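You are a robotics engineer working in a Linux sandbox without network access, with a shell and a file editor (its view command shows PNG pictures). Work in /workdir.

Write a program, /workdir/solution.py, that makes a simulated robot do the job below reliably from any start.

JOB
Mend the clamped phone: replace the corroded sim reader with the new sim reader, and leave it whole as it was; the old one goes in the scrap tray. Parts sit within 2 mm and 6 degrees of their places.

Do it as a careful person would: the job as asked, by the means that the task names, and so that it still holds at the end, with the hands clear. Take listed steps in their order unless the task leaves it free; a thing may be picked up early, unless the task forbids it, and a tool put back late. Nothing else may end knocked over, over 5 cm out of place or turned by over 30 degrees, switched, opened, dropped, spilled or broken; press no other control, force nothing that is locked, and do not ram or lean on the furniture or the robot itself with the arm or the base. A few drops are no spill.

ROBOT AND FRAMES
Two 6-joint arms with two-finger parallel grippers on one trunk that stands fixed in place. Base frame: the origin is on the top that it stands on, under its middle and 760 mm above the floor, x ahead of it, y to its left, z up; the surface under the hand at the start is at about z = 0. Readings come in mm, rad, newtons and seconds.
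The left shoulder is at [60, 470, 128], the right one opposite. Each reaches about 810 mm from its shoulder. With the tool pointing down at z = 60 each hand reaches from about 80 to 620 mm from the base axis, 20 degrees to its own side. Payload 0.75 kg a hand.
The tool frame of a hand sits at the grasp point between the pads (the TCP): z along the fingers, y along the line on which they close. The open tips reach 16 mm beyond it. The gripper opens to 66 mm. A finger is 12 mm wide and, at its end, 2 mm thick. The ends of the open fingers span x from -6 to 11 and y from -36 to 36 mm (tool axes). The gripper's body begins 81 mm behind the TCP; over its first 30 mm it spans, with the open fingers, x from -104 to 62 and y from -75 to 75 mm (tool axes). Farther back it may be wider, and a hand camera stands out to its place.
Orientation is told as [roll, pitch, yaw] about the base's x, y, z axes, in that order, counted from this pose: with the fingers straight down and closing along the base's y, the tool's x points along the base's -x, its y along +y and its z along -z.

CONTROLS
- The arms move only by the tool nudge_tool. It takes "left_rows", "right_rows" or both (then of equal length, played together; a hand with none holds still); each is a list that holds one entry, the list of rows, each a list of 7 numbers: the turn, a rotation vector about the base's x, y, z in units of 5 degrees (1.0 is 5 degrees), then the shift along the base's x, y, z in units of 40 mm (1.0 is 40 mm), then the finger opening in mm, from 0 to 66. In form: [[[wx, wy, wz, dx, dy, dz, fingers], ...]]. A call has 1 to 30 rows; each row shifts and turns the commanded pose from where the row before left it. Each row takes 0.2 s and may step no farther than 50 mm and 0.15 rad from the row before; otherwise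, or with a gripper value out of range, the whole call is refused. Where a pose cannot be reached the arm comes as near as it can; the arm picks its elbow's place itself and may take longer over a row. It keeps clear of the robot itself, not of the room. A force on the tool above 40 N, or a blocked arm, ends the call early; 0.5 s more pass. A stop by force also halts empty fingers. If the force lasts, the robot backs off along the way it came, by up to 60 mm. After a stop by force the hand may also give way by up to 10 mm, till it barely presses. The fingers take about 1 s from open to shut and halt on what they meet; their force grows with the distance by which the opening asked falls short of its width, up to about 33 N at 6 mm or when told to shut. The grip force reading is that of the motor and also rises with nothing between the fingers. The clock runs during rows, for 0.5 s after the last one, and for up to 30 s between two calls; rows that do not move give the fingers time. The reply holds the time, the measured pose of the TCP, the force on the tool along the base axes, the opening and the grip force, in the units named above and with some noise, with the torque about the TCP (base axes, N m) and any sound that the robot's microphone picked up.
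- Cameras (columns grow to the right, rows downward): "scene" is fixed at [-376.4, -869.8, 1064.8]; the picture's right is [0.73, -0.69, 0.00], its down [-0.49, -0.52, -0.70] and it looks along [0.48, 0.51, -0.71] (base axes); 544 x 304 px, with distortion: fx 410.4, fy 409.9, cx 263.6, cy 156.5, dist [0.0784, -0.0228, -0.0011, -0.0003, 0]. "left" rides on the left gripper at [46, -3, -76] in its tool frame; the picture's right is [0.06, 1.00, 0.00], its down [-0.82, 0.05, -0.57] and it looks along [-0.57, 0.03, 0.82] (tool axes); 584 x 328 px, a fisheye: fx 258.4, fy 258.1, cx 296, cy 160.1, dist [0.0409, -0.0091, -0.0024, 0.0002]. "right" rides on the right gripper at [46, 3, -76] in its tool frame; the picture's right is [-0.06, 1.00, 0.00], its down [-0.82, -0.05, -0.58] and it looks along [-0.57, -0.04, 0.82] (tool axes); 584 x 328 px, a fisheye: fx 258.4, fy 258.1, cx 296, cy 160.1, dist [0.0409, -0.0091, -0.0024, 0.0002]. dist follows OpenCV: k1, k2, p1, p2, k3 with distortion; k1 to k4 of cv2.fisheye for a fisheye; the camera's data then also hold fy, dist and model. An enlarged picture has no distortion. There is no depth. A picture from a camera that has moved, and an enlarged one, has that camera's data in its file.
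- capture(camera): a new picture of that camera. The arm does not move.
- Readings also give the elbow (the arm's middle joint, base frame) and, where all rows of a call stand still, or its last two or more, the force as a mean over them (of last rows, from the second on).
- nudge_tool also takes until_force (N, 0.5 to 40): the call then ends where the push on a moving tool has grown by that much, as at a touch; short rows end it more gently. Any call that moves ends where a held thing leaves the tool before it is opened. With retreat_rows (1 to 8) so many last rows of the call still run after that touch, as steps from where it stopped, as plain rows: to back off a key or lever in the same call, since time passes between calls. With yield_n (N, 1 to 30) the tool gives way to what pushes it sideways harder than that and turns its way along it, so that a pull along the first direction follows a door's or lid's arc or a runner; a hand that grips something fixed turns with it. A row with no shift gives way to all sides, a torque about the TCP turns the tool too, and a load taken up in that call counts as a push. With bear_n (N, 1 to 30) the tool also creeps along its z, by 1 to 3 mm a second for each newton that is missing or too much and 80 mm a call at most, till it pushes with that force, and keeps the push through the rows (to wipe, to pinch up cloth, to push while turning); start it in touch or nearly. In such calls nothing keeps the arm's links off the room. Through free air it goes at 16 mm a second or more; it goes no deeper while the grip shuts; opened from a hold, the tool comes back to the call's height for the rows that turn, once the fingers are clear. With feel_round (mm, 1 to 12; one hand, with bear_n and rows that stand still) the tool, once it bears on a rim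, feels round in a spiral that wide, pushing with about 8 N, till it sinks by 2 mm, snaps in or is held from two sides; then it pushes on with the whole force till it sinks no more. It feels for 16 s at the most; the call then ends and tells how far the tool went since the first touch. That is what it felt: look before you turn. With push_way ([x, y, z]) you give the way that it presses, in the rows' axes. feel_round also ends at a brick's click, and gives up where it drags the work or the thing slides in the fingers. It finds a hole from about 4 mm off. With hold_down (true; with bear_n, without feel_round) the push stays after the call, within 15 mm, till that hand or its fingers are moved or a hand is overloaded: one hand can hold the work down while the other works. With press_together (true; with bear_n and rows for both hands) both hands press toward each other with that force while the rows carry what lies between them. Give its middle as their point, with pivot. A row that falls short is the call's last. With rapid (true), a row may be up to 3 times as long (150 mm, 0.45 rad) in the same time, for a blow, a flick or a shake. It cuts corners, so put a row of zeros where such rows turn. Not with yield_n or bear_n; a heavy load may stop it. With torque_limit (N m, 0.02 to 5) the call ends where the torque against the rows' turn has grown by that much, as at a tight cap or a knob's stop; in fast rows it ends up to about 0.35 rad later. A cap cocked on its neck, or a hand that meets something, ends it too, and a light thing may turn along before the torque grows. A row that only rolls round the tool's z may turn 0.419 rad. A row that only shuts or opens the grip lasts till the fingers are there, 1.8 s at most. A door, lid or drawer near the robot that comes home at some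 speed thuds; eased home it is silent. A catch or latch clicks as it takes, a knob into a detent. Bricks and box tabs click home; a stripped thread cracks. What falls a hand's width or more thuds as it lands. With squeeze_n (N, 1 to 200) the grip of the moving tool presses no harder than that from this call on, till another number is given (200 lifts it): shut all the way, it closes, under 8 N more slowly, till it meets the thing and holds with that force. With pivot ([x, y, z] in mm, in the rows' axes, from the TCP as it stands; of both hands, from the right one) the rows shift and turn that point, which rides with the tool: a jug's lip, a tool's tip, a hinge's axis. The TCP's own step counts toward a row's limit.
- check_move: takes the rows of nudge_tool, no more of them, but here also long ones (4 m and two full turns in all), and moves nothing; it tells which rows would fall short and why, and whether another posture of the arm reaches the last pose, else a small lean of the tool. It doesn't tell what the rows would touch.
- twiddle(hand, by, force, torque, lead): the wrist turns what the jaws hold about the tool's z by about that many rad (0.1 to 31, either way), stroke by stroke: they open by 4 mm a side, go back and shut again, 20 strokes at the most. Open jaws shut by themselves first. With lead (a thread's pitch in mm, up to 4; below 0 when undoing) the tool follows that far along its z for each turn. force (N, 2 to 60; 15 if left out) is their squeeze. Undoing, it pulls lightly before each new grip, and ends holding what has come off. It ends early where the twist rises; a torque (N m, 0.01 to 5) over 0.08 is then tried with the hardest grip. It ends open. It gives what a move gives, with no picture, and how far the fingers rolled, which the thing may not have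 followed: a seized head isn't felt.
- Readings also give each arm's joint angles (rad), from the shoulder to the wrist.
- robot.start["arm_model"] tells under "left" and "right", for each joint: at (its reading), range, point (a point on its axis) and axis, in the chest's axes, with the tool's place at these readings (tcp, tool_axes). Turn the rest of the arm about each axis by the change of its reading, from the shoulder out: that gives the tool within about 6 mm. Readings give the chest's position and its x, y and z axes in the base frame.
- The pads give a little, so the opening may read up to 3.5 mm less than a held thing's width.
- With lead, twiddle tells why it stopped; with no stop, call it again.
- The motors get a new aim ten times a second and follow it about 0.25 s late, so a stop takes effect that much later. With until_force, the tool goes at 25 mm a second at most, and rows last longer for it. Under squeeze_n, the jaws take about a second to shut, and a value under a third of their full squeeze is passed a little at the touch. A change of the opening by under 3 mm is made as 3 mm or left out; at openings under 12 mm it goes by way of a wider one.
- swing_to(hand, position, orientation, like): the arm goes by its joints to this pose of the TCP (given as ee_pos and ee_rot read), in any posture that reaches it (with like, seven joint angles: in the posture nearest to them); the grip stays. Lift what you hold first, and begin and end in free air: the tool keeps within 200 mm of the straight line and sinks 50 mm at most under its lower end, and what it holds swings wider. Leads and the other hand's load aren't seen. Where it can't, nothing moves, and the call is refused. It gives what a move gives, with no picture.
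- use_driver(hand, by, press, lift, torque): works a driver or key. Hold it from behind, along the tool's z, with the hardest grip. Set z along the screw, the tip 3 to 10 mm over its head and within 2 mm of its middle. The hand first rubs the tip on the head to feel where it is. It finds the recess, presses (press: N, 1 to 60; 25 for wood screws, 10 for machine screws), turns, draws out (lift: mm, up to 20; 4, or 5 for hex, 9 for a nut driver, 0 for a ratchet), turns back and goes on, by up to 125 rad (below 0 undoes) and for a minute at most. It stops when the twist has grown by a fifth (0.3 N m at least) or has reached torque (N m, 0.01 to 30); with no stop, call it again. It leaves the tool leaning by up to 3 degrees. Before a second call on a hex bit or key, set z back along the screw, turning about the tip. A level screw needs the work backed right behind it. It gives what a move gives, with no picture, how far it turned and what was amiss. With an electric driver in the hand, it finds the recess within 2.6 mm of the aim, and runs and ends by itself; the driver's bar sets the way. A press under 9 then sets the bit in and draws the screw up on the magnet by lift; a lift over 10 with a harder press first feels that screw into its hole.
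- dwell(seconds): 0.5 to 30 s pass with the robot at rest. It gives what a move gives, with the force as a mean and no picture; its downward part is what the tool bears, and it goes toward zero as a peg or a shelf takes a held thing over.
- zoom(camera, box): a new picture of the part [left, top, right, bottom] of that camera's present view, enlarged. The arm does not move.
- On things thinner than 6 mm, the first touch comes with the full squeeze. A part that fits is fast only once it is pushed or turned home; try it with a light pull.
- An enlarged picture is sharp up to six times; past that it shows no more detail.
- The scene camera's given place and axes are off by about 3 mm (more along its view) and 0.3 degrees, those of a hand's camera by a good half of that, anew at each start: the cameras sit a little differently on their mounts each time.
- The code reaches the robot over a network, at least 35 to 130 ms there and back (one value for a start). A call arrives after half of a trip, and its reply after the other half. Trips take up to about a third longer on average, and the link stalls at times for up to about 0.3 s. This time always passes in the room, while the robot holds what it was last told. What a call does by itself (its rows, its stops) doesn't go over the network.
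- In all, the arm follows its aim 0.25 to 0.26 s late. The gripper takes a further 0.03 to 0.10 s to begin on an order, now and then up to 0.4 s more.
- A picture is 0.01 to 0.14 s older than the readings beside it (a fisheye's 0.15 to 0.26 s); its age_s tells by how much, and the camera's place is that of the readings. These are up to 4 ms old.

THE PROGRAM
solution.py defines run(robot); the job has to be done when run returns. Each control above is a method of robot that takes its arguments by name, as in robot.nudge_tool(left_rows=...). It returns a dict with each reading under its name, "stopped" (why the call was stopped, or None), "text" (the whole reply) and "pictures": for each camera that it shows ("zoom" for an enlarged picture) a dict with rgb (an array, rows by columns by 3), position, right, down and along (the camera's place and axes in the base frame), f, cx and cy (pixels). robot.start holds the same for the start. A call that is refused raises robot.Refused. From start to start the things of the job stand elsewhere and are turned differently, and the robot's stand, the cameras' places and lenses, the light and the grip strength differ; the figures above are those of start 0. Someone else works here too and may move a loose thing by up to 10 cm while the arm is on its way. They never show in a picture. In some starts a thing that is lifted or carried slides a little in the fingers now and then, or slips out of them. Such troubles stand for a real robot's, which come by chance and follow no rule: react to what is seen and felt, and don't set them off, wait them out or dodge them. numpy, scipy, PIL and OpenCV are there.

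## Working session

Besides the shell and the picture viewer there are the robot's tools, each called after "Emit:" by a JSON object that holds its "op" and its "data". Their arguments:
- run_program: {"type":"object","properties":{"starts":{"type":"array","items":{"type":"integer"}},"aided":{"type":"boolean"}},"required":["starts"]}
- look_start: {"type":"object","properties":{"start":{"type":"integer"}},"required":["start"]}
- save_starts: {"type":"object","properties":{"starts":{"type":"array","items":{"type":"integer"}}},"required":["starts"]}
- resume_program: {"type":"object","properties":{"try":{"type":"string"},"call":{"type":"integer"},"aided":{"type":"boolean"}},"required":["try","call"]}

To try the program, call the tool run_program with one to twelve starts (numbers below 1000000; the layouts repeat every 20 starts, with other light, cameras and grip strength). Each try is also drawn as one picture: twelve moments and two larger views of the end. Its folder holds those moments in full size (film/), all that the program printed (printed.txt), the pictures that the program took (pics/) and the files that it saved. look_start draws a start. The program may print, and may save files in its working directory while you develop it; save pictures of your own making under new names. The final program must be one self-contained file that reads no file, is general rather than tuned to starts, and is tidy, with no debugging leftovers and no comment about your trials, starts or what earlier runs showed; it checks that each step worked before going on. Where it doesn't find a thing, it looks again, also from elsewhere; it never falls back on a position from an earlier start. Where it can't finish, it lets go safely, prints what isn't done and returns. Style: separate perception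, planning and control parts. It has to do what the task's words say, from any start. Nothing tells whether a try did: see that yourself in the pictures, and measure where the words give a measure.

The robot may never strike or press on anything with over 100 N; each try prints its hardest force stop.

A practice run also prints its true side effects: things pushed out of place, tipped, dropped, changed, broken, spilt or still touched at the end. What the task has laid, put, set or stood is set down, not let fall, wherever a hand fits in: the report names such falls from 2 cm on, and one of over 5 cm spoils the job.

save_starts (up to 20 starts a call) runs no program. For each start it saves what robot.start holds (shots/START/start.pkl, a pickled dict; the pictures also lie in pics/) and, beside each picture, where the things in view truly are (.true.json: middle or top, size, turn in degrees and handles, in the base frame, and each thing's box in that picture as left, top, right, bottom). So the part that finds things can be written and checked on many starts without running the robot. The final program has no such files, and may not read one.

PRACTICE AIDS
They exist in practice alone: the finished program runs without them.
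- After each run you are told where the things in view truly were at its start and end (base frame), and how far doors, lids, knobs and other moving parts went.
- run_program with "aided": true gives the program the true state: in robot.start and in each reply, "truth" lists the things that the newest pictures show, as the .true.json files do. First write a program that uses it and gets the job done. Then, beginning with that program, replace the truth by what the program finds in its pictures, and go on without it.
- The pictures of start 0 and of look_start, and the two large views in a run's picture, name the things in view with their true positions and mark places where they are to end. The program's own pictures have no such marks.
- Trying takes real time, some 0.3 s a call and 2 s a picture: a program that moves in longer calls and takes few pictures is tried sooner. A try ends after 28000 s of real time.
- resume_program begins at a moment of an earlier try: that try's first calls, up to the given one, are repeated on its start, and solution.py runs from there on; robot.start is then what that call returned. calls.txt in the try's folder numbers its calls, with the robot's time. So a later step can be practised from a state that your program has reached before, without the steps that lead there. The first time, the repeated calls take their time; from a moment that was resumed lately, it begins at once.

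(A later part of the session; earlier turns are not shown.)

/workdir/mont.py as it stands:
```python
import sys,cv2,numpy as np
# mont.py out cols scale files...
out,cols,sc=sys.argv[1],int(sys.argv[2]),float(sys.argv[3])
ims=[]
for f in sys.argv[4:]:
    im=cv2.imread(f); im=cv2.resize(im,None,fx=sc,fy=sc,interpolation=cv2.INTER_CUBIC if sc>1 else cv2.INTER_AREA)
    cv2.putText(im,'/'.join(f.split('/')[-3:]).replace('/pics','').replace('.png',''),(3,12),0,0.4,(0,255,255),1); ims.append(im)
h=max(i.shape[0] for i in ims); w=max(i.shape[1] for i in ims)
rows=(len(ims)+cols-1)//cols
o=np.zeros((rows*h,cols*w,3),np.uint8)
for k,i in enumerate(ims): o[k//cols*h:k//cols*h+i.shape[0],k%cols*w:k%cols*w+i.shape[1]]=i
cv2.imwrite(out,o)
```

Emit:
{"op": "run_program", "data": {"starts": [52,53,54,55,56,57,58,59,60,61,62,63]}}

```text
start 52: the program ran to its end; ended at 572 s after 281 calls; force stops 0; side effects: none; picture: runs/040_start52/film.png
truly, at the start (base frame, mm): clamped keypad phone middle [343.0, -40.0, 19.0], turned -90.0 degrees; new sim reader middle [345.0, 120.0, 18.0], turned -90.0 degrees; battery cover middle [343.0, -40.0, 32.0], turned -90.0 degrees; scrap tray top [335.0, -233.0, 17.0], turned -93.0 degrees; scroll wheel middle [429.0, -326.0, 41.0], turned to 0.0 degrees (shut 0.0, open 360.0); right mouse button middle [430.0, -313.0, 37.0], slid to -0.0 (shut 0.0, open 1.0); left mouse button middle [432.0, -339.0, 37.0], slid to -0.0 (shut 0.0, open 1.0); computer mouse middle [405.0, -327.0, 32.0], turned 4.0 degrees; scrap tray middle [335.0, -233.0, 21.0], turned -93.0 degrees; glue remover middle [504.0, -224.0, 28.0], turned 9.0 degrees; mouse pad middle [498.0, -354.0, 14.0], turned -89.0 degrees; precision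 screwdriver middle [490.0, -158.0, 12.0], turned -4.0 degrees; phone back cover middle [553.0, -327.0, 21.0], turned -94.0 degrees; toothbrush middle [496.0, -141.0, 12.0], turned -4.0 degrees; slim screwdriver middle [535.0, -179.0, 4.0], turned 0.0 degrees; spare part pad middle [345.0, 120.0, 10.0], turned -90.0 degrees
truly, at the end (base frame, mm): clamped keypad phone middle [343.0, -40.0, 19.0], turned -90.0 degrees; new sim reader middle [343.0, -47.0, 28.0], turned -90.0 degrees; battery cover middle [343.0, -40.0, 32.0], turned -90.0 degrees; corroded sim reader middle [336.0, -233.0, 19.0], turned -90.0 degrees; scrap tray top [336.0, -232.0, 17.0], turned -93.0 degrees; scrap tray middle [336.0, -232.0, 21.0], turned -93.0 degrees; computer mouse middle [405.0, -327.0, 32.0], turned 4.0 degrees; scroll wheel middle [429.0, -326.0, 41.0], turned to 0.0 degrees (shut 0.0, open 360.0); right mouse button middle [430.0, -313.0, 37.0], slid to -0.0 (shut 0.0, open 1.0); spare part pad middle [345.0, 120.0, 10.0], turned -90.0 degrees; left mouse button middle [432.0, -339.0, 37.0], slid to -0.0 (shut 0.0, open 1.0); hot air hose middle [402.0, 309.0, 27.0]; glue remover middle [504.0, -224.0, 28.0], turned 9.0 degrees; mouse pad middle [498.0, -354.0, 14.0], turned -89.0 degrees; wide tooth comb middle [458.0, 337.0, 4.0], turned -33.0 degrees; magnet pin middle [472.0, 47.0, 16.0], turned -85.0 degrees
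truly, parts that move: scroll wheel turns from 0 (shut) to 360 (open) degrees: 0 at the start, 0 to 0 on the way, 0 at the end; right mouse button slides from 0 (shut) to 1 (open) mm: -0 at the start, -0 to -0 on the way, -0 at the end; left mouse button slides from 0 (shut) to 1 (open) mm: -0 at the start, -0 to -0 on the way, -0 at the end; tweezer leg turns from 0 (shut) to 5 (open) degrees: -0 at the start, -0 to -0 on the way, -0 at the end; remover speed button slides from 0 (shut) to 1 (open) mm: -0 at the start, -0 to -0 on the way, -0 at the end; remover power button slides from 0 (shut) to 1 (open) mm: -0 at the start, -0 to -0 on the way, -0 at the end
The phone is mended.

start 53: the program ran to its end; ended at 562 s after 268 calls; force stops 0; side effects: none; picture: runs/040_start53/film.png
truly, at the start (base frame, mm): clamped keypad phone middle [343.0, 10.0, 19.0], turned -90.0 degrees; new sim reader middle [345.0, 170.0, 18.0], turned -90.0 degrees; battery cover middle [343.0, 10.0, 32.0], turned -90.0 degrees; scrap tray top [330.0, -188.0, 17.0], turned -90.0 degrees; scrap tray middle [330.0, -188.0, 21.0], turned -90.0 degrees; spare part pad middle [345.0, 170.0, 10.0], turned -90.0 degrees; right mouse button middle [430.0, -263.0, 37.0], slid to -0.0 (shut 0.0, open 1.0); opening card middle [430.0, -34.0, 4.0], turned -20.0 degrees; scroll wheel middle [429.0, -276.0, 41.0], turned to 0.0 degrees (shut 0.0, open 360.0); computer mouse middle [405.0, -277.0, 32.0], turned 4.0 degrees; glue remover middle [504.0, -174.0, 28.0], turned 9.0 degrees; toothbrush middle [496.0, -91.0, 12.0], turned -4.0 degrees; precision screwdriver middle [490.0, -108.0, 12.0], turned -4.0 degrees; left mouse button middle [432.0, -289.0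, 37.0], slid to -0.0 (shut 0.0, open 1.0); magnet pin middle [472.0, 97.0, 16.0], turned -86.0 degrees; slim screwdriver middle [535.0, -129.0, 4.0], turned 0.0 degrees
truly, at the end (base frame, mm): clamped keypad phone middle [350.0, 3.0, 19.0], turned -95.0 degrees; battery cover middle [350.0, 3.0, 32.0], turned -95.0 degrees; corroded sim reader middle [329.0, -189.0, 19.0], turned -95.0 degrees; scrap tray top [330.0, -188.0, 17.0], turned -90.0 degrees; scrap tray middle [330.0, -188.0, 21.0], turned -90.0 degrees; computer mouse middle [405.0, -277.0, 32.0], turned 4.0 degrees; scroll wheel middle [429.0, -276.0, 41.0], turned to 0.0 degrees (shut 0.0, open 360.0); right mouse button middle [430.0, -263.0, 37.0], slid to -0.0 (shut 0.0, open 1.0); left mouse button middle [432.0, -289.0, 37.0], slid to -0.0 (shut 0.0, open 1.0); spare part pad middle [345.0, 170.0, 10.0], turned -90.0 degrees; hot air hose middle [403.0, 359.0, 27.0]; glue remover middle [504.0, -174.0, 28.0], turned 9.0 degrees; mouse pad middle [498.0, -304.0, 14.0], turned -89.0 degrees; magnet pin middle [472.0, 97.0, 16.0], turned -85.0 degrees; remover speed button middle [528.0, -145.0, 27.0], slid to -0.0 (shut 0.0, open 1.0); precision screwdriver middle [490.0, -109.0, 12.0], turned -3.0 degrees
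truly, parts that move: right mouse button slides from 0 (shut) to 1 (open) mm: -0 at the start, -0 to -0 on the way, -0 at the end; scroll wheel turns from 0 (shut) to 360 (open) degrees: 0 at the start, 0 to 0 on the way, 0 at the end; left mouse button slides from 0 (shut) to 1 (open) mm: -0 at the start, -0 to -0 on the way, -0 at the end; tweezer leg turns from 0 (shut) to 5 (open) degrees: -0 at the start, -0 to -0 on the way, -0 at the end; remover speed button slides from 0 (shut) to 1 (open) mm: -0 at the start, -0 to -0 on the way, -0 at the end; remover power button slides from 0 (shut) to 1 (open) mm: -0 at the start, -0 to -0 on the way, -0 at the end
Setback: the phone is not where it was.
The phone is mended.

start 54: the program ran to its end; ended at 603 s after 286 calls; force stops 0; side effects: none; picture: runs/040_start54/film.png
truly, at the start (base frame, mm): clamped keypad phone middle [343.0, -40.0, 19.0], turned -90.0 degrees; new sim reader middle [345.0, 120.0, 18.0], turned -90.0 degrees; battery cover middle [343.0, -40.0, 32.0], turned -90.0 degrees; scrap tray top [333.0, -234.0, 17.0], turned -87.0 degrees; spare part pad middle [345.0, 120.0, 10.0], turned -90.0 degrees; scrap tray middle [333.0, -234.0, 21.0], turned -87.0 degrees; magnet pin middle [472.0, 47.0, 16.0], turned -86.0 degrees; silicone work mat middle [450.0, 50.0, 4.0], turned -90.0 degrees; right mouse button middle [430.0, -313.0, 37.0], slid to -0.0 (shut 0.0, open 1.0); scroll wheel middle [429.0, -326.0, 41.0], turned to 0.0 degrees (shut 0.0, open 360.0); computer mouse middle [405.0, -327.0, 32.0], turned 4.0 degrees; magnet pin middle [511.0, 75.0, 16.0], turned -86.0 degrees; left mouse button middle [432.0, -339.0, 37.0], slid to -0.0 (shut 0.0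, open 1.0); phone mainboard middle [511.0, 48.0, 16.0], turned -86.0 degrees; tweezer leg middle [463.0, -26.0, 7.0], turned to -0.0 degrees (shut 0.0, open 5.0); magnet pin middle [509.0, 21.0, 16.0], turned -86.0 degrees
truly, at the end (base frame, mm): clamped keypad phone middle [343.0, -40.0, 19.0], turned -90.0 degrees; new sim reader middle [343.0, -47.0, 28.0], turned -90.0 degrees; battery cover middle [343.0, -40.0, 32.0], turned -90.0 degrees; corroded sim reader middle [334.0, -234.0, 19.0], turned -90.0 degrees; scrap tray top [333.0, -234.0, 17.0], turned -87.0 degrees; scrap tray middle [333.0, -234.0, 21.0], turned -87.0 degrees; computer mouse middle [405.0, -327.0, 32.0], turned 4.0 degrees; scroll wheel middle [429.0, -326.0, 41.0], turned to 0.0 degrees (shut 0.0, open 360.0); right mouse button middle [430.0, -313.0, 37.0], slid to -0.0 (shut 0.0, open 1.0); left mouse button middle [432.0, -339.0, 37.0], slid to -0.0 (shut 0.0, open 1.0); spare part pad middle [345.0, 120.0, 10.0], turned -90.0 degrees; hot air hose middle [402.0, 310.0, 27.0]; glue remover middle [504.0, -224.0, 28.0], turned 9.0 degrees; mouse pad middle [498.0, -354.0, 14.0], turned -89.0 degrees; precision screwdriver middle [490.0, -158.0, 12.0], turned -3.0 degrees; opening card middle [431.0, -83.0, 4.0], turned -20.0 degrees
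truly, parts that move: right mouse button slides from 0 (shut) to 1 (open) mm: -0 at the start, -0 to -0 on the way, -0 at the end; scroll wheel turns from 0 (shut) to 360 (open) degrees: 0 at the start, 0 to 0 on the way, 0 at the end; left mouse button slides from 0 (shut) to 1 (open) mm: -0 at the start, -0 to -0 on the way, -0 at the end; tweezer leg turns from 0 (shut) to 5 (open) degrees: -0 at the start, -0 to -0 on the way, -0 at the end
The phone is mended.

start 55: the program ran to its end; ended at 569 s after 268 calls; force stops 0; side effects: none; picture: runs/040_start55/film.png
truly, at the start (base frame, mm): clamped keypad phone middle [293.0, -40.0, 19.0], turned -90.0 degrees; new sim reader middle [295.0, 120.0, 18.0], turned -90.0 degrees; battery cover middle [293.0, -40.0, 32.0], turned -90.0 degrees; scrap tray top [280.0, -238.0, 17.0], turned -90.0 degrees; spare part pad middle [295.0, 120.0, 10.0], turned -90.0 degrees; magnet pin middle [422.0, 47.0, 16.0], turned -86.0 degrees; magnet pin middle [461.0, 75.0, 16.0], turned -86.0 degrees; silicone work mat middle [400.0, 50.0, 4.0], turned -90.0 degrees; phone mainboard middle [461.0, 48.0, 16.0], turned -86.0 degrees; scrap tray middle [280.0, -238.0, 21.0], turned -90.0 degrees; magnet pin middle [499.0, 59.0, 16.0], turned -86.0 degrees; board holder plate middle [487.0, 43.0, 9.0], turned -105.0 degrees; tweezer leg middle [413.0, -26.0, 7.0], turned to -0.0 degrees (shut 0.0, open 5.0); tweezers middle [409.0, -33.0, 7.0], turned -159.0 degrees; antenna board middle [509.0, 98.0, 4.0], turned -86.0 degrees; hot air hose middle [352.0, 309.0, 27.0]
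truly, at the end (base frame, mm): clamped keypad phone middle [293.0, -40.0, 19.0], turned -90.0 degrees; new sim reader middle [294.0, -47.0, 27.0], turned -90.0 degrees; battery cover middle [293.0, -40.0, 32.0], turned -90.0 degrees; corroded sim reader middle [278.0, -240.0, 19.0], turned -90.0 degrees; scrap tray top [281.0, -237.0, 17.0], turned -90.0 degrees; scroll wheel middle [379.0, -326.0, 41.0], turned to 0.0 degrees (shut 0.0, open 360.0); right mouse button middle [380.0, -313.0, 37.0], slid to -0.0 (shut 0.0, open 1.0); scrap tray middle [281.0, -237.0, 21.0], turned -90.0 degrees; computer mouse middle [355.0, -327.0, 32.0], turned 4.0 degrees; left mouse button middle [382.0, -339.0, 37.0], slid to -0.0 (shut 0.0, open 1.0); spare part pad middle [295.0, 120.0, 10.0], turned -90.0 degrees; hot air hose middle [352.0, 309.0, 27.0]; glue remover middle [454.0, -224.0, 28.0], turned 9.0 degrees; mouse pad middle [448.0, -354.0, 14.0], turned -89.0 degrees; magnet pin middle [422.0, 47.0, 16.0], turned -86.0 degrees; wide tooth comb middle [408.0, 337.0, 4.0], turned -33.0 degrees
truly, parts that move: tweezer leg turns from 0 (shut) to 5 (open) degrees: -0 at the start, -0 to -0 on the way, -0 at the end; right mouse button slides from 0 (shut) to 1 (open) mm: -0 at the start, -0 to -0 on the way, -0 at the end; left mouse button slides from 0 (shut) to 1 (open) mm: -0 at the start, -0 to -0 on the way, -0 at the end; remover speed button slides from 0 (shut) to 1 (open) mm: -0 at the start, -0 to -0 on the way, -0 at the end; scroll wheel turns from 0 (shut) to 360 (open) degrees: 0 at the start, 0 to 0 on the way, 0 at the end
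The phone is mended.

start 56: the program ran to its end; ended at 565 s after 262 calls; force stops 0; side effects: none; picture: runs/040_start56/film.png
truly, at the start (base frame, mm): clamped keypad phone middle [343.0, 10.0, 19.0], turned -90.0 degrees; new sim reader middle [345.0, 170.0, 18.0], turned -90.0 degrees; battery cover middle [343.0, 10.0, 32.0], turned -90.0 degrees; scrap tray top [319.0, -187.0, 17.0], turned -85.0 degrees; spare part pad middle [345.0, 170.0, 10.0], turned -90.0 degrees; magnet pin middle [472.0, 97.0, 16.0], turned -86.0 degrees; silicone work mat middle [450.0, 100.0, 4.0], turned -90.0 degrees; magnet pin middle [511.0, 125.0, 16.0], turned -86.0 degrees; hot air hose middle [403.0, 359.0, 27.0]; scrap tray middle [319.0, -187.0, 21.0], turned -85.0 degrees; phone mainboard middle [511.0, 98.0, 16.0], turned -86.0 degrees; magnet pin middle [509.0, 71.0, 16.0], turned -86.0 degrees; magnet pin middle [549.0, 109.0, 16.0], turned -86.0 degrees; tweezer leg middle [463.0, 24.0, 7.0], turned to -0.0 degrees (shut 0.0, open 5.0); board holder plate middle [537.0, 93.0, 9.0], turned -105.0 degrees; tweezers middle [459.0, 17.0, 7.0], turned -159.0 degrees
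truly, at the end (base frame, mm): clamped keypad phone middle [343.0, 10.0, 19.0], turned -90.0 degrees; battery cover middle [343.0, 10.0, 32.0], turned -90.0 degrees; corroded sim reader middle [320.0, -187.0, 19.0], turned -90.0 degrees; scrap tray top [320.0, -187.0, 17.0], turned -85.0 degrees; scrap tray middle [320.0, -187.0, 21.0], turned -85.0 degrees; computer mouse middle [405.0, -277.0, 32.0], turned 4.0 degrees; scroll wheel middle [429.0, -276.0, 41.0], turned to 0.0 degrees (shut 0.0, open 360.0); right mouse button middle [430.0, -263.0, 37.0], slid to -0.0 (shut 0.0, open 1.0); left mouse button middle [432.0, -289.0, 37.0], slid to -0.0 (shut 0.0, open 1.0); spare part pad middle [345.0, 170.0, 10.0], turned -90.0 degrees; hot air hose middle [403.0, 359.0, 27.0]; glue remover middle [504.0, -174.0, 28.0], turned 9.0 degrees; mouse pad middle [498.0, -304.0, 14.0], turned -89.0 degrees; precision screwdriver middle [490.0, -108.0, 12.0], turned -3.0 degrees; magnet pin middle [472.0, 97.0, 16.0], turned -86.0 degrees; opening card middle [431.0, -34.0, 4.0], turned -20.0 degrees
truly, parts that move: tweezer leg turns from 0 (shut) to 5 (open) degrees: -0 at the start, -0 to -0 on the way, -0 at the end; scroll wheel turns from 0 (shut) to 360 (open) degrees: 0 at the start, 0 to 0 on the way, 0 at the end; right mouse button slides from 0 (shut) to 1 (open) mm: -0 at the start, -0 to -0 on the way, -0 at the end; left mouse button slides from 0 (shut) to 1 (open) mm: -0 at the start, -0 to -0 on the way, -0 at the end; remover speed button slides from 0 (shut) to 1 (open) mm: -0 at the start, -0 to -0 on the way, -0 at the end; remover power button slides from 0 (shut) to 1 (open) mm: -0 at the start, -0 to -0 on the way, -0 at the end
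The phone is mended.

start 57: the program ran to its end; ended at 559 s after 258 calls; force stops 0; side effects: none; picture: runs/040_start57/film.png
truly, at the start (base frame, mm): clamped keypad phone middle [343.0, 10.0, 19.0], turned -90.0 degrees; new sim reader middle [345.0, 170.0, 18.0], turned -90.0 degrees; battery cover middle [343.0, 10.0, 32.0], turned -90.0 degrees; scrap tray top [330.0, -188.0, 17.0], turned -90.0 degrees; scrap tray middle [330.0, -188.0, 21.0], turned -90.0 degrees; spare part pad middle [345.0, 170.0, 10.0], turned -90.0 degrees; magnet pin middle [472.0, 97.0, 16.0], turned -86.0 degrees; right mouse button middle [430.0, -263.0, 37.0], slid to -0.0 (shut 0.0, open 1.0); silicone work mat middle [450.0, 100.0, 4.0], turned -90.0 degrees; computer mouse middle [405.0, -277.0, 32.0], turned 4.0 degrees; opening card middle [430.0, -34.0, 4.0], turned -20.0 degrees; left mouse button middle [432.0, -289.0, 37.0], slid to -0.0 (shut 0.0, open 1.0); tweezer leg middle [463.0, 24.0, 7.0], turned to -0.0 degrees (shut 0.0, open 5.0); glue remover middle [504.0, -174.0, 28.0], turned 9.0 degrees; tweezers middle [459.0, 17.0, 7.0], turned -159.0 degrees; toothbrush middle [496.0, -91.0, 12.0], turned -4.0 degrees
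truly, at the end (base frame, mm): clamped keypad phone middle [344.0, 10.0, 19.0], turned -90.0 degrees; battery cover middle [344.0, 10.0, 32.0], turned -90.0 degrees; corroded sim reader middle [330.0, -190.0, 19.0], turned -90.0 degrees; scrap tray top [331.0, -188.0, 17.0], turned -90.0 degrees; scrap tray middle [331.0, -188.0, 21.0], turned -90.0 degrees; computer mouse middle [405.0, -277.0, 32.0], turned 4.0 degrees; spare part pad middle [345.0, 170.0, 10.0], turned -90.0 degrees; scroll wheel middle [429.0, -276.0, 41.0], turned to 0.0 degrees (shut 0.0, open 360.0); right mouse button middle [430.0, -263.0, 37.0], slid to -0.0 (shut 0.0, open 1.0); left mouse button middle [432.0, -289.0, 37.0], slid to -0.0 (shut 0.0, open 1.0); hot air hose middle [403.0, 359.0, 27.0]; glue remover middle [504.0, -174.0, 28.0], turned 9.0 degrees; mouse pad middle [498.0, -304.0, 14.0], turned -89.0 degrees; magnet pin middle [472.0, 97.0, 16.0], turned -85.0 degrees; wide tooth comb middle [458.0, 387.0, 4.0], turned -33.0 degrees; precision screwdriver middle [490.0, -108.0, 12.0], turned -3.0 degrees
truly, parts that move: right mouse button slides from 0 (shut) to 1 (open) mm: -0 at the start, -0 to -0 on the way, -0 at the end; left mouse button slides from 0 (shut) to 1 (open) mm: -0 at the start, -0 to -0 on the way, -0 at the end; tweezer leg turns from 0 (shut) to 5 (open) degrees: -0 at the start, -0 to -0 on the way, -0 at the end; scroll wheel turns from 0 (shut) to 360 (open) degrees: 0 at the start, 0 to 0 on the way, 0 at the end; remover speed button slides from 0 (shut) to 1 (open) mm: -0 at the start, -0 to -0 on the way, -0 at the end; remover power button slides from 0 (shut) to 1 (open) mm: -0 at the start, -0 to -0 on the way, -0 at the end
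The phone is mended.

start 58: the program ran to its end; ended at 591 s after 273 calls; force stops 0; side effects: none; picture: runs/040_start58/film.png
truly, at the start (base frame, mm): clamped keypad phone middle [343.0, 10.0, 19.0], turned -90.0 degrees; new sim reader middle [345.0, 170.0, 18.0], turned -90.0 degrees; battery cover middle [343.0, 10.0, 32.0], turned -90.0 degrees; scrap tray top [330.0, -188.0, 17.0], turned -90.0 degrees; scrap tray middle [330.0, -188.0, 21.0], turned -90.0 degrees; opening card middle [430.0, -34.0, 4.0], turned -20.0 degrees; right mouse button middle [430.0, -263.0, 37.0], slid to -0.0 (shut 0.0, open 1.0); scroll wheel middle [429.0, -276.0, 41.0], turned to 0.0 degrees (shut 0.0, open 360.0); toothbrush middle [496.0, -91.0, 12.0], turned -4.0 degrees; glue remover middle [504.0, -174.0, 28.0], turned 9.0 degrees; computer mouse middle [405.0, -277.0, 32.0], turned 4.0 degrees; precision screwdriver middle [490.0, -108.0, 12.0], turned -4.0 degrees; spare part pad middle [345.0, 170.0, 10.0], turned -90.0 degrees; left mouse button middle [432.0, -289.0, 37.0], slid to -0.0 (shut 0.0, open 1.0); tweezer leg middle [463.0, 24.0, 7.0], turned to -0.0 degrees (shut 0.0, open 5.0); tweezers middle [459.0, 17.0, 7.0], turned -159.0 degrees
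truly, at the end (base frame, mm): clamped keypad phone middle [343.0, 10.0, 19.0], turned -90.0 degrees; new sim reader middle [343.0, 3.0, 28.0], turned -90.0 degrees; battery cover middle [343.0, 10.0, 32.0], turned -90.0 degrees; corroded sim reader middle [329.0, -187.0, 19.0], turned -90.0 degrees; scrap tray top [331.0, -187.0, 17.0], turned -90.0 degrees; scrap tray middle [331.0, -187.0, 21.0], turned -90.0 degrees; computer mouse middle [405.0, -277.0, 32.0], turned 4.0 degrees; scroll wheel middle [429.0, -276.0, 41.0], turned to 0.0 degrees (shut 0.0, open 360.0); right mouse button middle [430.0, -263.0, 37.0], slid to -0.0 (shut 0.0, open 1.0); left mouse button middle [432.0, -289.0, 37.0], slid to -0.0 (shut 0.0, open 1.0); spare part pad middle [345.0, 170.0, 10.0], turned -90.0 degrees; hot air hose middle [403.0, 359.0, 27.0]; glue remover middle [504.0, -174.0, 28.0], turned 9.0 degrees; mouse pad middle [498.0, -304.0, 14.0], turned -89.0 degrees; precision screwdriver middle [490.0, -108.0, 12.0], turned -3.0 degrees; toothbrush middle [496.0, -91.0, 12.0], turned -4.0 degrees
truly, parts that move: right mouse button slides from 0 (shut) to 1 (open) mm: -0 at the start, -0 to -0 on the way, -0 at the end; scroll wheel turns from 0 (shut) to 360 (open) degrees: 0 at the start, 0 to 0 on the way, 0 at the end; left mouse button slides from 0 (shut) to 1 (open) mm: -0 at the start, -0 to -0 on the way, -0 at the end; tweezer leg turns from 0 (shut) to 5 (open) degrees: -0 at the start, -0 to -0 on the way, -0 at the end; remover speed button slides from 0 (shut) to 1 (open) mm: -0 at the start, -0 to -0 on the way, -0 at the end; remover power button slides from 0 (shut) to 1 (open) mm: -0 at the start, -0 to -0 on the way, -0 at the end
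The phone is mended.

start 59: the program ran to its end; ended at 565 s after 257 calls; force stops 0; side effects: none; picture: runs/040_start59/film.png
truly, at the start (base frame, mm): clamped keypad phone middle [343.0, 10.0, 19.0], turned -90.0 degrees; new sim reader middle [345.0, 170.0, 18.0], turned -90.0 degrees; battery cover middle [343.0, 10.0, 32.0], turned -90.0 degrees; scrap tray top [330.0, -188.0, 17.0], turned -90.0 degrees; spare part pad middle [345.0, 170.0, 10.0], turned -90.0 degrees; scrap tray middle [330.0, -188.0, 21.0], turned -90.0 degrees; magnet pin middle [472.0, 97.0, 16.0], turned -86.0 degrees; silicone work mat middle [450.0, 100.0, 4.0], turned -90.0 degrees; tweezer leg middle [463.0, 24.0, 7.0], turned to -0.0 degrees (shut 0.0, open 5.0); magnet pin middle [511.0, 125.0, 16.0], turned -86.0 degrees; tweezers middle [459.0, 17.0, 7.0], turned -159.0 degrees; phone mainboard middle [511.0, 98.0, 16.0], turned -86.0 degrees; magnet pin middle [509.0, 71.0, 16.0], turned -86.0 degrees; right mouse button middle [430.0, -263.0, 37.0], slid to -0.0 (shut 0.0, open 1.0); opening card middle [430.0, -34.0, 4.0], turned -20.0 degrees; computer mouse middle [405.0, -277.0, 32.0], turned 4.0 degrees
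truly, at the end (base frame, mm): clamped keypad phone middle [344.0, 10.0, 19.0], turned -90.0 degrees; battery cover middle [344.0, 10.0, 32.0], turned -90.0 degrees; corroded sim reader middle [330.0, -187.0, 19.0], turned -90.0 degrees; scrap tray top [330.0, -188.0, 17.0], turned -90.0 degrees; scrap tray middle [330.0, -188.0, 21.0], turned -90.0 degrees; computer mouse middle [405.0, -277.0, 32.0], turned 4.0 degrees; scroll wheel middle [429.0, -276.0, 41.0], turned to 0.0 degrees (shut 0.0, open 360.0); right mouse button middle [430.0, -263.0, 37.0], slid to -0.0 (shut 0.0, open 1.0); spare part pad middle [346.0, 170.0, 10.0], turned -90.0 degrees; left mouse button middle [432.0, -289.0, 37.0], slid to -0.0 (shut 0.0, open 1.0); hot air hose middle [403.0, 359.0, 27.0]; glue remover middle [504.0, -174.0, 28.0], turned 9.0 degrees; mouse pad middle [498.0, -304.0, 14.0], turned -89.0 degrees; precision screwdriver middle [490.0, -108.0, 12.0], turned -3.0 degrees; wide tooth comb middle [458.0, 387.0, 4.0], turned -33.0 degrees; magnet pin middle [472.0, 97.0, 16.0], turned -86.0 degrees
truly, parts that move: tweezer leg turns from 0 (shut) to 5 (open) degrees: -0 at the start, -0 to -0 on the way, -0 at the end; right mouse button slides from 0 (shut) to 1 (open) mm: -0 at the start, -0 to -0 on the way, -0 at the end; left mouse button slides from 0 (shut) to 1 (open) mm: -0 at the start, -0 to -0 on the way, -0 at the end; scroll wheel turns from 0 (shut) to 360 (open) degrees: 0 at the start, 0 to 0 on the way, 0 at the end
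The phone is mended.

start 60: the program ran to its end; ended at 533 s after 255 calls; force stops 0; side effects: none; picture: runs/040_start60/film.png
truly, at the start (base frame, mm): clamped keypad phone middle [293.0, 10.0, 19.0], turned -90.0 degrees; new sim reader middle [295.0, 170.0, 18.0], turned -90.0 degrees; battery cover middle [293.0, 10.0, 32.0], turned -90.0 degrees; scrap tray top [278.0, -187.0, 17.0], turned -97.0 degrees; scrap tray middle [278.0, -187.0, 21.0], turned -97.0 degrees; spare part pad middle [295.0, 170.0, 10.0], turned -90.0 degrees; magnet pin middle [422.0, 97.0, 16.0], turned -86.0 degrees; right mouse button middle [380.0, -263.0, 37.0], slid to -0.0 (shut 0.0, open 1.0); silicone work mat middle [400.0, 100.0, 4.0], turned -90.0 degrees; scroll wheel middle [379.0, -276.0, 41.0], turned to 0.0 degrees (shut 0.0, open 360.0); glue remover middle [454.0, -174.0, 28.0], turned 9.0 degrees; magnet pin middle [461.0, 125.0, 16.0], turned -86.0 degrees; computer mouse middle [355.0, -277.0, 32.0], turned 4.0 degrees; precision screwdriver middle [440.0, -108.0, 12.0], turned -4.0 degrees; phone mainboard middle [461.0, 98.0, 16.0], turned -86.0 degrees; toothbrush middle [446.0, -91.0, 12.0], turned -4.0 degrees
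truly, at the end (base frame, mm): clamped keypad phone middle [294.0, 11.0, 19.0], turned -90.0 degrees; new sim reader middle [294.0, 4.0, 28.0], turned -90.0 degrees; battery cover middle [294.0, 11.0, 32.0], turned -90.0 degrees; corroded sim reader middle [276.0, -189.0, 19.0], turned -90.0 degrees; scrap tray top [278.0, -187.0, 17.0], turned -97.0 degrees; scroll wheel middle [379.0, -276.0, 41.0], turned to 0.0 degrees (shut 0.0, open 360.0); right mouse button middle [380.0, -263.0, 37.0], slid to -0.0 (shut 0.0, open 1.0); computer mouse middle [355.0, -277.0, 32.0], turned 4.0 degrees; scrap tray middle [278.0, -187.0, 21.0], turned -97.0 degrees; left mouse button middle [382.0, -289.0, 37.0], slid to -0.0 (shut 0.0, open 1.0); hot air hose middle [353.0, 359.0, 27.0]; spare part pad middle [296.0, 171.0, 10.0], turned -90.0 degrees; glue remover middle [454.0, -174.0, 28.0], turned 9.0 degrees; mouse pad middle [448.0, -304.0, 14.0], turned -89.0 degrees; precision screwdriver middle [441.0, -108.0, 12.0], turned -4.0 degrees; toothbrush middle [446.0, -91.0, 12.0], turned -4.0 degrees
truly, parts that move: right mouse button slides from 0 (shut) to 1 (open) mm: -0 at the start, -0 to -0 on the way, -0 at the end; scroll wheel turns from 0 (shut) to 360 (open) degrees: 0 at the start, 0 to 0 on the way, 0 at the end; left mouse button slides from 0 (shut) to 1 (open) mm: -0 at the start, -0 to -0 on the way, -0 at the end; tweezer leg turns from 0 (shut) to 5 (open) degrees: -0 at the start, -0 to -0 on the way, -0 at the end; remover speed button slides from 0 (shut) to 1 (open) mm: -0 at the start, -0 to -0 on the way, -0 at the end
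The phone is mended.

start 61: the program ran to its end; ended at 585 s after 270 calls; force stops 0; side effects: none; picture: runs/040_start61/film.png
truly, at the start (base frame, mm): clamped keypad phone middle [343.0, 10.0, 19.0], turned -90.0 degrees; new sim reader middle [345.0, 170.0, 18.0], turned -90.0 degrees; battery cover middle [343.0, 10.0, 32.0], turned -90.0 degrees; scrap tray top [323.0, -189.0, 17.0], turned -90.0 degrees; scrap tray middle [323.0, -189.0, 21.0], turned -90.0 degrees; spare part pad middle [345.0, 170.0, 10.0], turned -90.0 degrees; right mouse button middle [430.0, -263.0, 37.0], slid to -0.0 (shut 0.0, open 1.0); computer mouse middle [405.0, -277.0, 32.0], turned 4.0 degrees; scroll wheel middle [429.0, -276.0, 41.0], turned to 0.0 degrees (shut 0.0, open 360.0); left mouse button middle [432.0, -289.0, 37.0], slid to -0.0 (shut 0.0, open 1.0); hot air hose middle [403.0, 359.0, 27.0]; magnet pin middle [472.0, 97.0, 16.0], turned -86.0 degrees; silicone work mat middle [450.0, 100.0, 4.0], turned -90.0 degrees; magnet pin middle [511.0, 125.0, 16.0], turned -86.0 degrees; glue remover middle [504.0, -174.0, 28.0], turned 9.0 degrees; opening card middle [430.0, -34.0, 4.0], turned -20.0 degrees
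truly, at the end (base frame, mm): clamped keypad phone middle [343.0, 10.0, 19.0], turned -90.0 degrees; battery cover middle [343.0, 10.0, 32.0], turned -90.0 degrees; corroded sim reader middle [322.0, -190.0, 19.0], turned -90.0 degrees; scrap tray top [323.0, -188.0, 17.0], turned -90.0 degrees; scrap tray middle [323.0, -188.0, 21.0], turned -90.0 degrees; computer mouse middle [405.0, -277.0, 32.0], turned 4.0 degrees; scroll wheel middle [429.0, -276.0, 41.0], turned to 0.0 degrees (shut 0.0, open 360.0); spare part pad middle [345.0, 170.0, 10.0], turned -90.0 degrees; right mouse button middle [430.0, -263.0, 37.0], slid to -0.0 (shut 0.0, open 1.0); left mouse button middle [432.0, -289.0, 37.0], slid to -0.0 (shut 0.0, open 1.0); hot air hose middle [403.0, 359.0, 27.0]; glue remover middle [504.0, -174.0, 28.0], turned 9.0 degrees; mouse pad middle [498.0, -304.0, 14.0], turned -89.0 degrees; precision screwdriver middle [490.0, -108.0, 12.0], turned -3.0 degrees; wide tooth comb middle [458.0, 387.0, 4.0], turned -33.0 degrees; magnet pin middle [472.0, 97.0, 16.0], turned -85.0 degrees
truly, parts that move: right mouse button slides from 0 (shut) to 1 (open) mm: -0 at the start, -0 to -0 on the way, -0 at the end; scroll wheel turns from 0 (shut) to 360 (open) degrees: 0 at the start, 0 to 0 on the way, 0 at the end; left mouse button slides from 0 (shut) to 1 (open) mm: -0 at the start, -0 to -0 on the way, -0 at the end; tweezer leg turns from 0 (shut) to 5 (open) degrees: -0 at the start, -0 to -0 on the way, -0 at the end; remover speed button slides from 0 (shut) to 1 (open) mm: -0 at the start, -0 to -0 on the way, -0 at the end; remover power button slides from 0 (shut) to 1 (open) mm: -0 at the start, -0 to -0 on the way, -0 at the end
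The phone is mended.

start 62: the program ran to its end; ended at 547 s after 255 calls; force stops 0; side effects: none; picture: runs/040_start62/film.png
truly, at the start (base frame, mm): clamped keypad phone middle [343.0, 10.0, 19.0], turned -90.0 degrees; new sim reader middle [345.0, 170.0, 18.0], turned -90.0 degrees; battery cover middle [343.0, 10.0, 32.0], turned -90.0 degrees; scrap tray top [331.0, -182.0, 17.0], turned -92.0 degrees; scrap tray middle [331.0, -182.0, 21.0], turned -92.0 degrees; right mouse button middle [430.0, -263.0, 37.0], slid to -0.0 (shut 0.0, open 1.0); computer mouse middle [405.0, -277.0, 32.0], turned 4.0 degrees; scroll wheel middle [429.0, -276.0, 41.0], turned to 0.0 degrees (shut 0.0, open 360.0); spare part pad middle [345.0, 170.0, 10.0], turned -90.0 degrees; left mouse button middle [432.0, -289.0, 37.0], slid to -0.0 (shut 0.0, open 1.0); magnet pin middle [472.0, 97.0, 16.0], turned -86.0 degrees; glue remover middle [504.0, -174.0, 28.0], turned 9.0 degrees; opening card middle [430.0, -34.0, 4.0], turned -20.0 degrees; silicone work mat middle [450.0, 100.0, 4.0], turned -90.0 degrees; precision screwdriver middle [490.0, -108.0, 12.0], turned -3.0 degrees; toothbrush middle [496.0, -91.0, 12.0], turned -4.0 degrees
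truly, at the end (base frame, mm): clamped keypad phone middle [344.0, 10.0, 19.0], turned -90.0 degrees; battery cover middle [344.0, 10.0, 32.0], turned -90.0 degrees; corroded sim reader middle [333.0, -182.0, 19.0], turned -90.0 degrees; scrap tray top [332.0, -181.0, 17.0], turned -92.0 degrees; scrap tray middle [332.0, -181.0, 21.0], turned -92.0 degrees; computer mouse middle [405.0, -277.0, 32.0], turned 4.0 degrees; scroll wheel middle [429.0, -276.0, 41.0], turned to 0.0 degrees (shut 0.0, open 360.0); right mouse button middle [430.0, -263.0, 37.0], slid to -0.0 (shut 0.0, open 1.0); left mouse button middle [432.0, -289.0, 37.0], slid to -0.0 (shut 0.0, open 1.0); spare part pad middle [345.0, 170.0, 10.0], turned -90.0 degrees; hot air hose middle [402.0, 360.0, 27.0]; glue remover middle [504.0, -174.0, 28.0], turned 9.0 degrees; mouse pad middle [498.0, -304.0, 14.0], turned -89.0 degrees; precision screwdriver middle [490.0, -108.0, 12.0], turned -3.0 degrees; remover speed button middle [528.0, -145.0, 27.0], slid to -0.0 (shut 0.0, open 1.0); magnet pin middle [472.0, 97.0, 16.0], turned -85.0 degrees
truly, parts that move: right mouse button slides from 0 (shut) to 1 (open) mm: -0 at the start, -0 to -0 on the way, -0 at the end; scroll wheel turns from 0 (shut) to 360 (open) degrees: 0 at the start, 0 to 0 on the way, 0 at the end; left mouse button slides from 0 (shut) to 1 (open) mm: -0 at the start, -0 to -0 on the way, -0 at the end; tweezer leg turns from 0 (shut) to 5 (open) degrees: -0 at the start, -0 to -0 on the way, -0 at the end; remover speed button slides from 0 (shut) to 1 (open) mm: -0 at the start, -0 to -0 on the way, -0 at the end
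The phone is mended.

start 63: the program ran to its end; ended at 544 s after 255 calls; force stops 0; side effects: none; picture: runs/040_start63/film.png
truly, at the start (base frame, mm): clamped keypad phone middle [293.0, -40.0, 19.0], turned -90.0 degrees; new sim reader middle [295.0, 120.0, 18.0], turned -90.0 degrees; battery cover middle [293.0, -40.0, 32.0], turned -90.0 degrees; scrap tray top [280.0, -238.0, 17.0], turned -90.0 degrees; spare part pad middle [295.0, 120.0, 10.0], turned -90.0 degrees; magnet pin middle [422.0, 47.0, 16.0], turned -86.0 degrees; silicone work mat middle [400.0, 50.0, 4.0], turned -90.0 degrees; magnet pin middle [461.0, 75.0, 16.0], turned -86.0 degrees; phone mainboard middle [461.0, 48.0, 16.0], turned -86.0 degrees; magnet pin middle [459.0, 21.0, 16.0], turned -86.0 degrees; scrap tray middle [280.0, -238.0, 21.0], turned -90.0 degrees; tweezer leg middle [413.0, -26.0, 7.0], turned to -0.0 degrees (shut 0.0, open 5.0); magnet pin middle [499.0, 59.0, 16.0], turned -86.0 degrees; tweezers middle [409.0, -33.0, 7.0], turned -159.0 degrees; board holder plate middle [487.0, 43.0, 9.0], turned -105.0 degrees; magnet pin middle [488.0, 23.0, 16.0], turned -86.0 degrees
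truly, at the end (base frame, mm): clamped keypad phone middle [293.0, -40.0, 19.0], turned -90.0 degrees; new sim reader middle [293.0, -47.0, 27.0], turned -90.0 degrees; battery cover middle [293.0, -40.0, 32.0], turned -90.0 degrees; corroded sim reader middle [279.0, -240.0, 19.0], turned -90.0 degrees; scrap tray top [280.0, -238.0, 17.0], turned -90.0 degrees; scroll wheel middle [379.0, -326.0, 41.0], turned to 0.0 degrees (shut 0.0, open 360.0); right mouse button middle [380.0, -313.0, 37.0], slid to -0.0 (shut 0.0, open 1.0); computer mouse middle [355.0, -327.0, 32.0], turned 4.0 degrees; scrap tray middle [280.0, -238.0, 21.0], turned -90.0 degrees; left mouse button middle [382.0, -339.0, 37.0], slid to -0.0 (shut 0.0, open 1.0); spare part pad middle [295.0, 120.0, 10.0], turned -90.0 degrees; hot air hose middle [352.0, 309.0, 27.0]; glue remover middle [454.0, -224.0, 28.0], turned 9.0 degrees; mouse pad middle [448.0, -354.0, 14.0], turned -89.0 degrees; magnet pin middle [422.0, 47.0, 16.0], turned -85.0 degrees; wide tooth comb middle [408.0, 337.0, 4.0], turned -33.0 degrees
truly, parts that move: tweezer leg turns from 0 (shut) to 5 (open) degrees: -0 at the start, -0 to -0 on the way, -0 at the end; right mouse button slides from 0 (shut) to 1 (open) mm: -0 at the start, -0 to -0 on the way, -0 at the end; scroll wheel turns from 0 (shut) to 360 (open) degrees: 0 at the start, 0 to 0 on the way, 0 at the end; left mouse button slides from 0 (shut) to 1 (open) mm: -0 at the start, -0 to -0 on the way, -0 at the end; remover speed button slides from 0 (shut) to 1 (open) mm: -0 at the start, -0 to -0 on the way, -0 at the end
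The phone is mended.
```

```bash
cd /workdir; cp solution.py old/solution_final_v7.py; d=runs/040_start53; sed -n '28,50p' $d/calls.txt | cut -c1-150; ls $d/pics | grep png | tr '\n' ' ' | cut -c1-420; echo; grep -il "thud" runs/040_*/calls.txt runs/040_*/printed.txt; grep -c "snap" runs/040_*/calls.txt | tr '\n' ' '
```

```text
28 46.1 s zoom
29 48.8 s nudge_tool
30 50.0 s dwell
31 50.1 s zoom
32 53.8 s nudge_tool
33 54.9 s dwell
34 55.0 s capture
35 55.1 s zoom
36 57.6 s nudge_tool
37 59.2 s nudge_tool
38 62.8 s nudge_tool
39 64.6 s nudge_tool
40 68.4 s nudge_tool
41 68.4 s zoom
42 68.8 s zoom
43 72.6 s nudge_tool
44 76.0 s nudge_tool
45 77.2 s dwell
46 77.2 s capture
47 77.4 s zoom
48 81.7 s nudge_tool
49 83.1 s nudge_tool
50 86.7 s nudge_tool
000_left.png 000_right.png 000_scene.png 006_zoom.png 007_left.png 009_zoom.png 013_zoom.png 016_zoom.png 020_zoom.png 025_zoom.png 026_right.png 028_zoom.png 032_zoom.png 035_zoom.png 039_zoom.png 043_right.png 044_zoom.png 052_zoom.png 053_zoom.png 058_right.png 059_zoom.png 067_zoom.png 077_zoom.png 090_zoom.png 096_zoom.png 103_zoom.png 109_zoom.png 120_zoom.png 126_zoom.png 133_zoom.png 140_zoom.png 149_zoom.png

runs/040_start52/calls.txt:0 runs/040_start53/calls.txt:0 runs/040_start54/calls.txt:0 runs/040_start55/calls.txt:0 runs/040_start56/calls.txt:0 runs/040_start57/calls.txt:0 runs/040_start58/calls.txt:0 runs/040_start59/calls.txt:0 runs/040_start60/calls.txt:0 runs/040_start61/calls.txt:0 runs/040_start62/calls.txt:0 runs/040_start63/calls.txt:0 
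```

```bash
cd /workdir && p=runs/040_start53/pics; python3 mont.py o.png 3 0.7 $p/035_zoom.png $p/052_zoom.png $p/059_zoom.png
```

```text
(no output)
```

View /workdir/o.png

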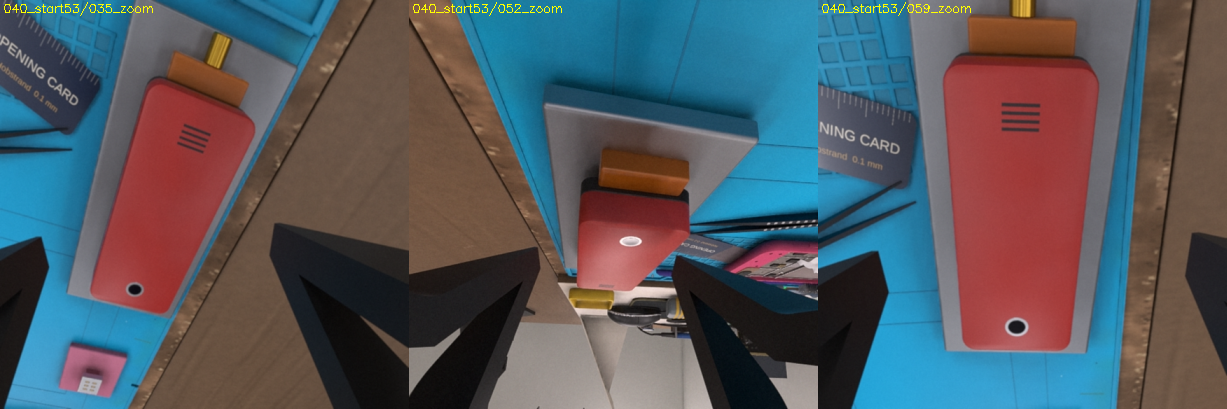

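```bash
cd /workdir && cat > an12.py <<'E'
import glob,cv2,numpy as np
R,B=[],[]
for s in range(52,64):
    P=sorted(glob.glob(f'runs/040_start{s}/pics/*_zoom.png'),key=lambda p:int(p.split('/')[-1].split('_')[0]))[-26:]
    st=[]
    for p in P:
        im=cv2.imread(p); b,g,r=im[60:420,170:420].astype(float).transpose(2,0,1)
        st.append((((g>1.2*r)&(g>1.15*b)).mean(),((g<.63*r)&(b<.63*r)&(r>60)).mean(),((r>120)&(abs(r-b)<35)&(abs(r-g)<25)).mean(),im))
    ri=max(i for i,x in enumerate(st) if x[0]>.2 and x[2]<.14)
    first_red=min(i for i,x in enumerate(st) if i>ri and x[1]>.3)
    for L,i in((R,ri),(B,first_red-1)):
        t=cv2.resize(st[i][3][90:420,160:424],(176,220),interpolation=cv2.INTER_AREA); cv2.putText(t,f"{s}:{P[i].split('/')[-1][:3]}",(2,13),0,.45,(0,255,255)); L.append(t)
cv2.imwrite('o1.png',np.vstack([np.hstack(L[i:i+6]) for L in (R,B) for i in (0,6)]))
E
python3 an12.py; cat > solution.py <<'E'
def run(robot):
    print([robot.start[k] for k in ("clock", "left_ee_pos", "left_contact_force", "right_ee_pos")])
E
```

```text
Traceback (most recent call last):
  File "/workdir/an12.py", line 9, in <module>
    ri=max(i for i,x in enumerate(st) if x[0]>.2 and x[2]<.14)
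ValueError: max() iterable argument is empty
```

View /workdir/o1.png

```text
The path /workdir/o1.png does not exist. Please provide a valid path.
```

Emit:
{"op": "resume_program", "data": {"try": "040_start53", "call": 38}}

```text
start 53: the program ran to its end; ended at 63 s after 0 calls; force stops 0; side effects: kp cover is still touched; picture: runs/041_start53/film.png
truly, at the start (base frame, mm): clamped keypad phone middle [343.0, 10.0, 19.0], turned -90.0 degrees; new sim reader middle [345.0, 170.0, 18.0], turned -90.0 degrees; battery cover middle [343.0, 10.0, 32.0], turned -90.0 degrees; scrap tray top [330.0, -188.0, 17.0], turned -90.0 degrees; scrap tray middle [330.0, -188.0, 21.0], turned -90.0 degrees; spare part pad middle [345.0, 170.0, 10.0], turned -90.0 degrees; right mouse button middle [430.0, -263.0, 37.0], slid to -0.0 (shut 0.0, open 1.0); opening card middle [430.0, -34.0, 4.0], turned -20.0 degrees; scroll wheel middle [429.0, -276.0, 41.0], turned to 0.0 degrees (shut 0.0, open 360.0); computer mouse middle [405.0, -277.0, 32.0], turned 4.0 degrees; glue remover middle [504.0, -174.0, 28.0], turned 9.0 degrees; toothbrush middle [496.0, -91.0, 12.0], turned -4.0 degrees; precision screwdriver middle [490.0, -108.0, 12.0], turned -4.0 degrees; left mouse button middle [432.0, -289.0, 37.0], slid to -0.0 (shut 0.0, open 1.0); magnet pin middle [472.0, 97.0, 16.0], turned -86.0 degrees; slim screwdriver middle [535.0, -129.0, 4.0], turned 0.0 degrees
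truly, at the end (base frame, mm): clamped keypad phone middle [345.0, 8.0, 19.0], turned -91.0 degrees; new sim reader middle [345.0, 170.0, 18.0], turned -90.0 degrees; battery cover middle [345.0, 8.0, 32.0], turned -91.0 degrees; scrap tray top [330.0, -188.0, 17.0], turned -90.0 degrees; spare part pad middle [345.0, 170.0, 10.0], turned -90.0 degrees; silicone work mat middle [450.0, 100.0, 4.0], turned -90.0 degrees; tweezer leg middle [463.0, 24.0, 7.0], turned to -0.0 degrees (shut 0.0, open 5.0); magnet pin middle [472.0, 97.0, 16.0], turned -86.0 degrees; opening card middle [430.0, -34.0, 4.0], turned -20.0 degrees; tweezers middle [459.0, 17.0, 7.0], turned -159.0 degrees; magnet pin middle [509.0, 71.0, 16.0], turned -86.0 degrees; scrap tray middle [330.0, -188.0, 21.0], turned -90.0 degrees; phone mainboard middle [511.0, 98.0, 16.0], turned -86.0 degrees; magnet pin middle [511.0, 125.0, 16.0], turned -86.0 degrees; computer mouse middle [405.0, -277.0, 32.0], turned 4.0 degrees; magnet pin middle [538.0, 73.0, 16.0], turned -86.0 degrees
truly, parts that move: right mouse button slides from 0 (shut) to 1 (open) mm: -0 at the start, -0 to -0 on the way, -0 at the end; scroll wheel turns from 0 (shut) to 360 (open) degrees: 0 at the start, 0 to 0 on the way, 0 at the end; left mouse button slides from 0 (shut) to 1 (open) mm: -0 at the start, -0 to -0 on the way, -0 at the end; tweezer leg turns from 0 (shut) to 5 (open) degrees: -0 at the start, -0 to -0 on the way, -0 at the end
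[62.8, [332.8, 67.6, 53.6], [-8.8, 13.2, 11.1], [289.6, -221.8, 195.3]]
```

```bash
cd /workdir && cp old/solution_final_v7.py solution.py && cat src/[0-9]*.py | cmp - solution.py && echo restored
```

```text
restored
```

Emit:
{"op": "save_starts", "data": {"starts": [40,41,42,43,44,45,46,48,49,50,51]}}

```text
shots/40: start.pkl, pics/000_scene.true.json, pics/000_right.true.json, pics/000_left.true.json
shots/41: start.pkl, pics/000_scene.true.json, pics/000_right.true.json, pics/000_left.true.json
shots/42: start.pkl, pics/000_scene.true.json, pics/000_right.true.json, pics/000_left.true.json
shots/43: start.pkl, pics/000_scene.true.json, pics/000_right.true.json, pics/000_left.true.json
shots/44: start.pkl, pics/000_scene.true.json, pics/000_right.true.json, pics/000_left.true.json
shots/45: start.pkl, pics/000_scene.true.json, pics/000_right.true.json, pics/000_left.true.json
shots/46: start.pkl, pics/000_scene.true.json, pics/000_right.true.json, pics/000_left.true.json
shots/48: start.pkl, pics/000_scene.true.json, pics/000_right.true.json, pics/000_left.true.json
shots/49: start.pkl, pics/000_scene.true.json, pics/000_right.true.json, pics/000_left.true.json
shots/50: start.pkl, pics/000_scene.true.json, pics/000_right.true.json, pics/000_left.true.json
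shots/51: start.pkl, pics/000_scene.true.json, pics/000_right.true.json, pics/000_left.true.json
```

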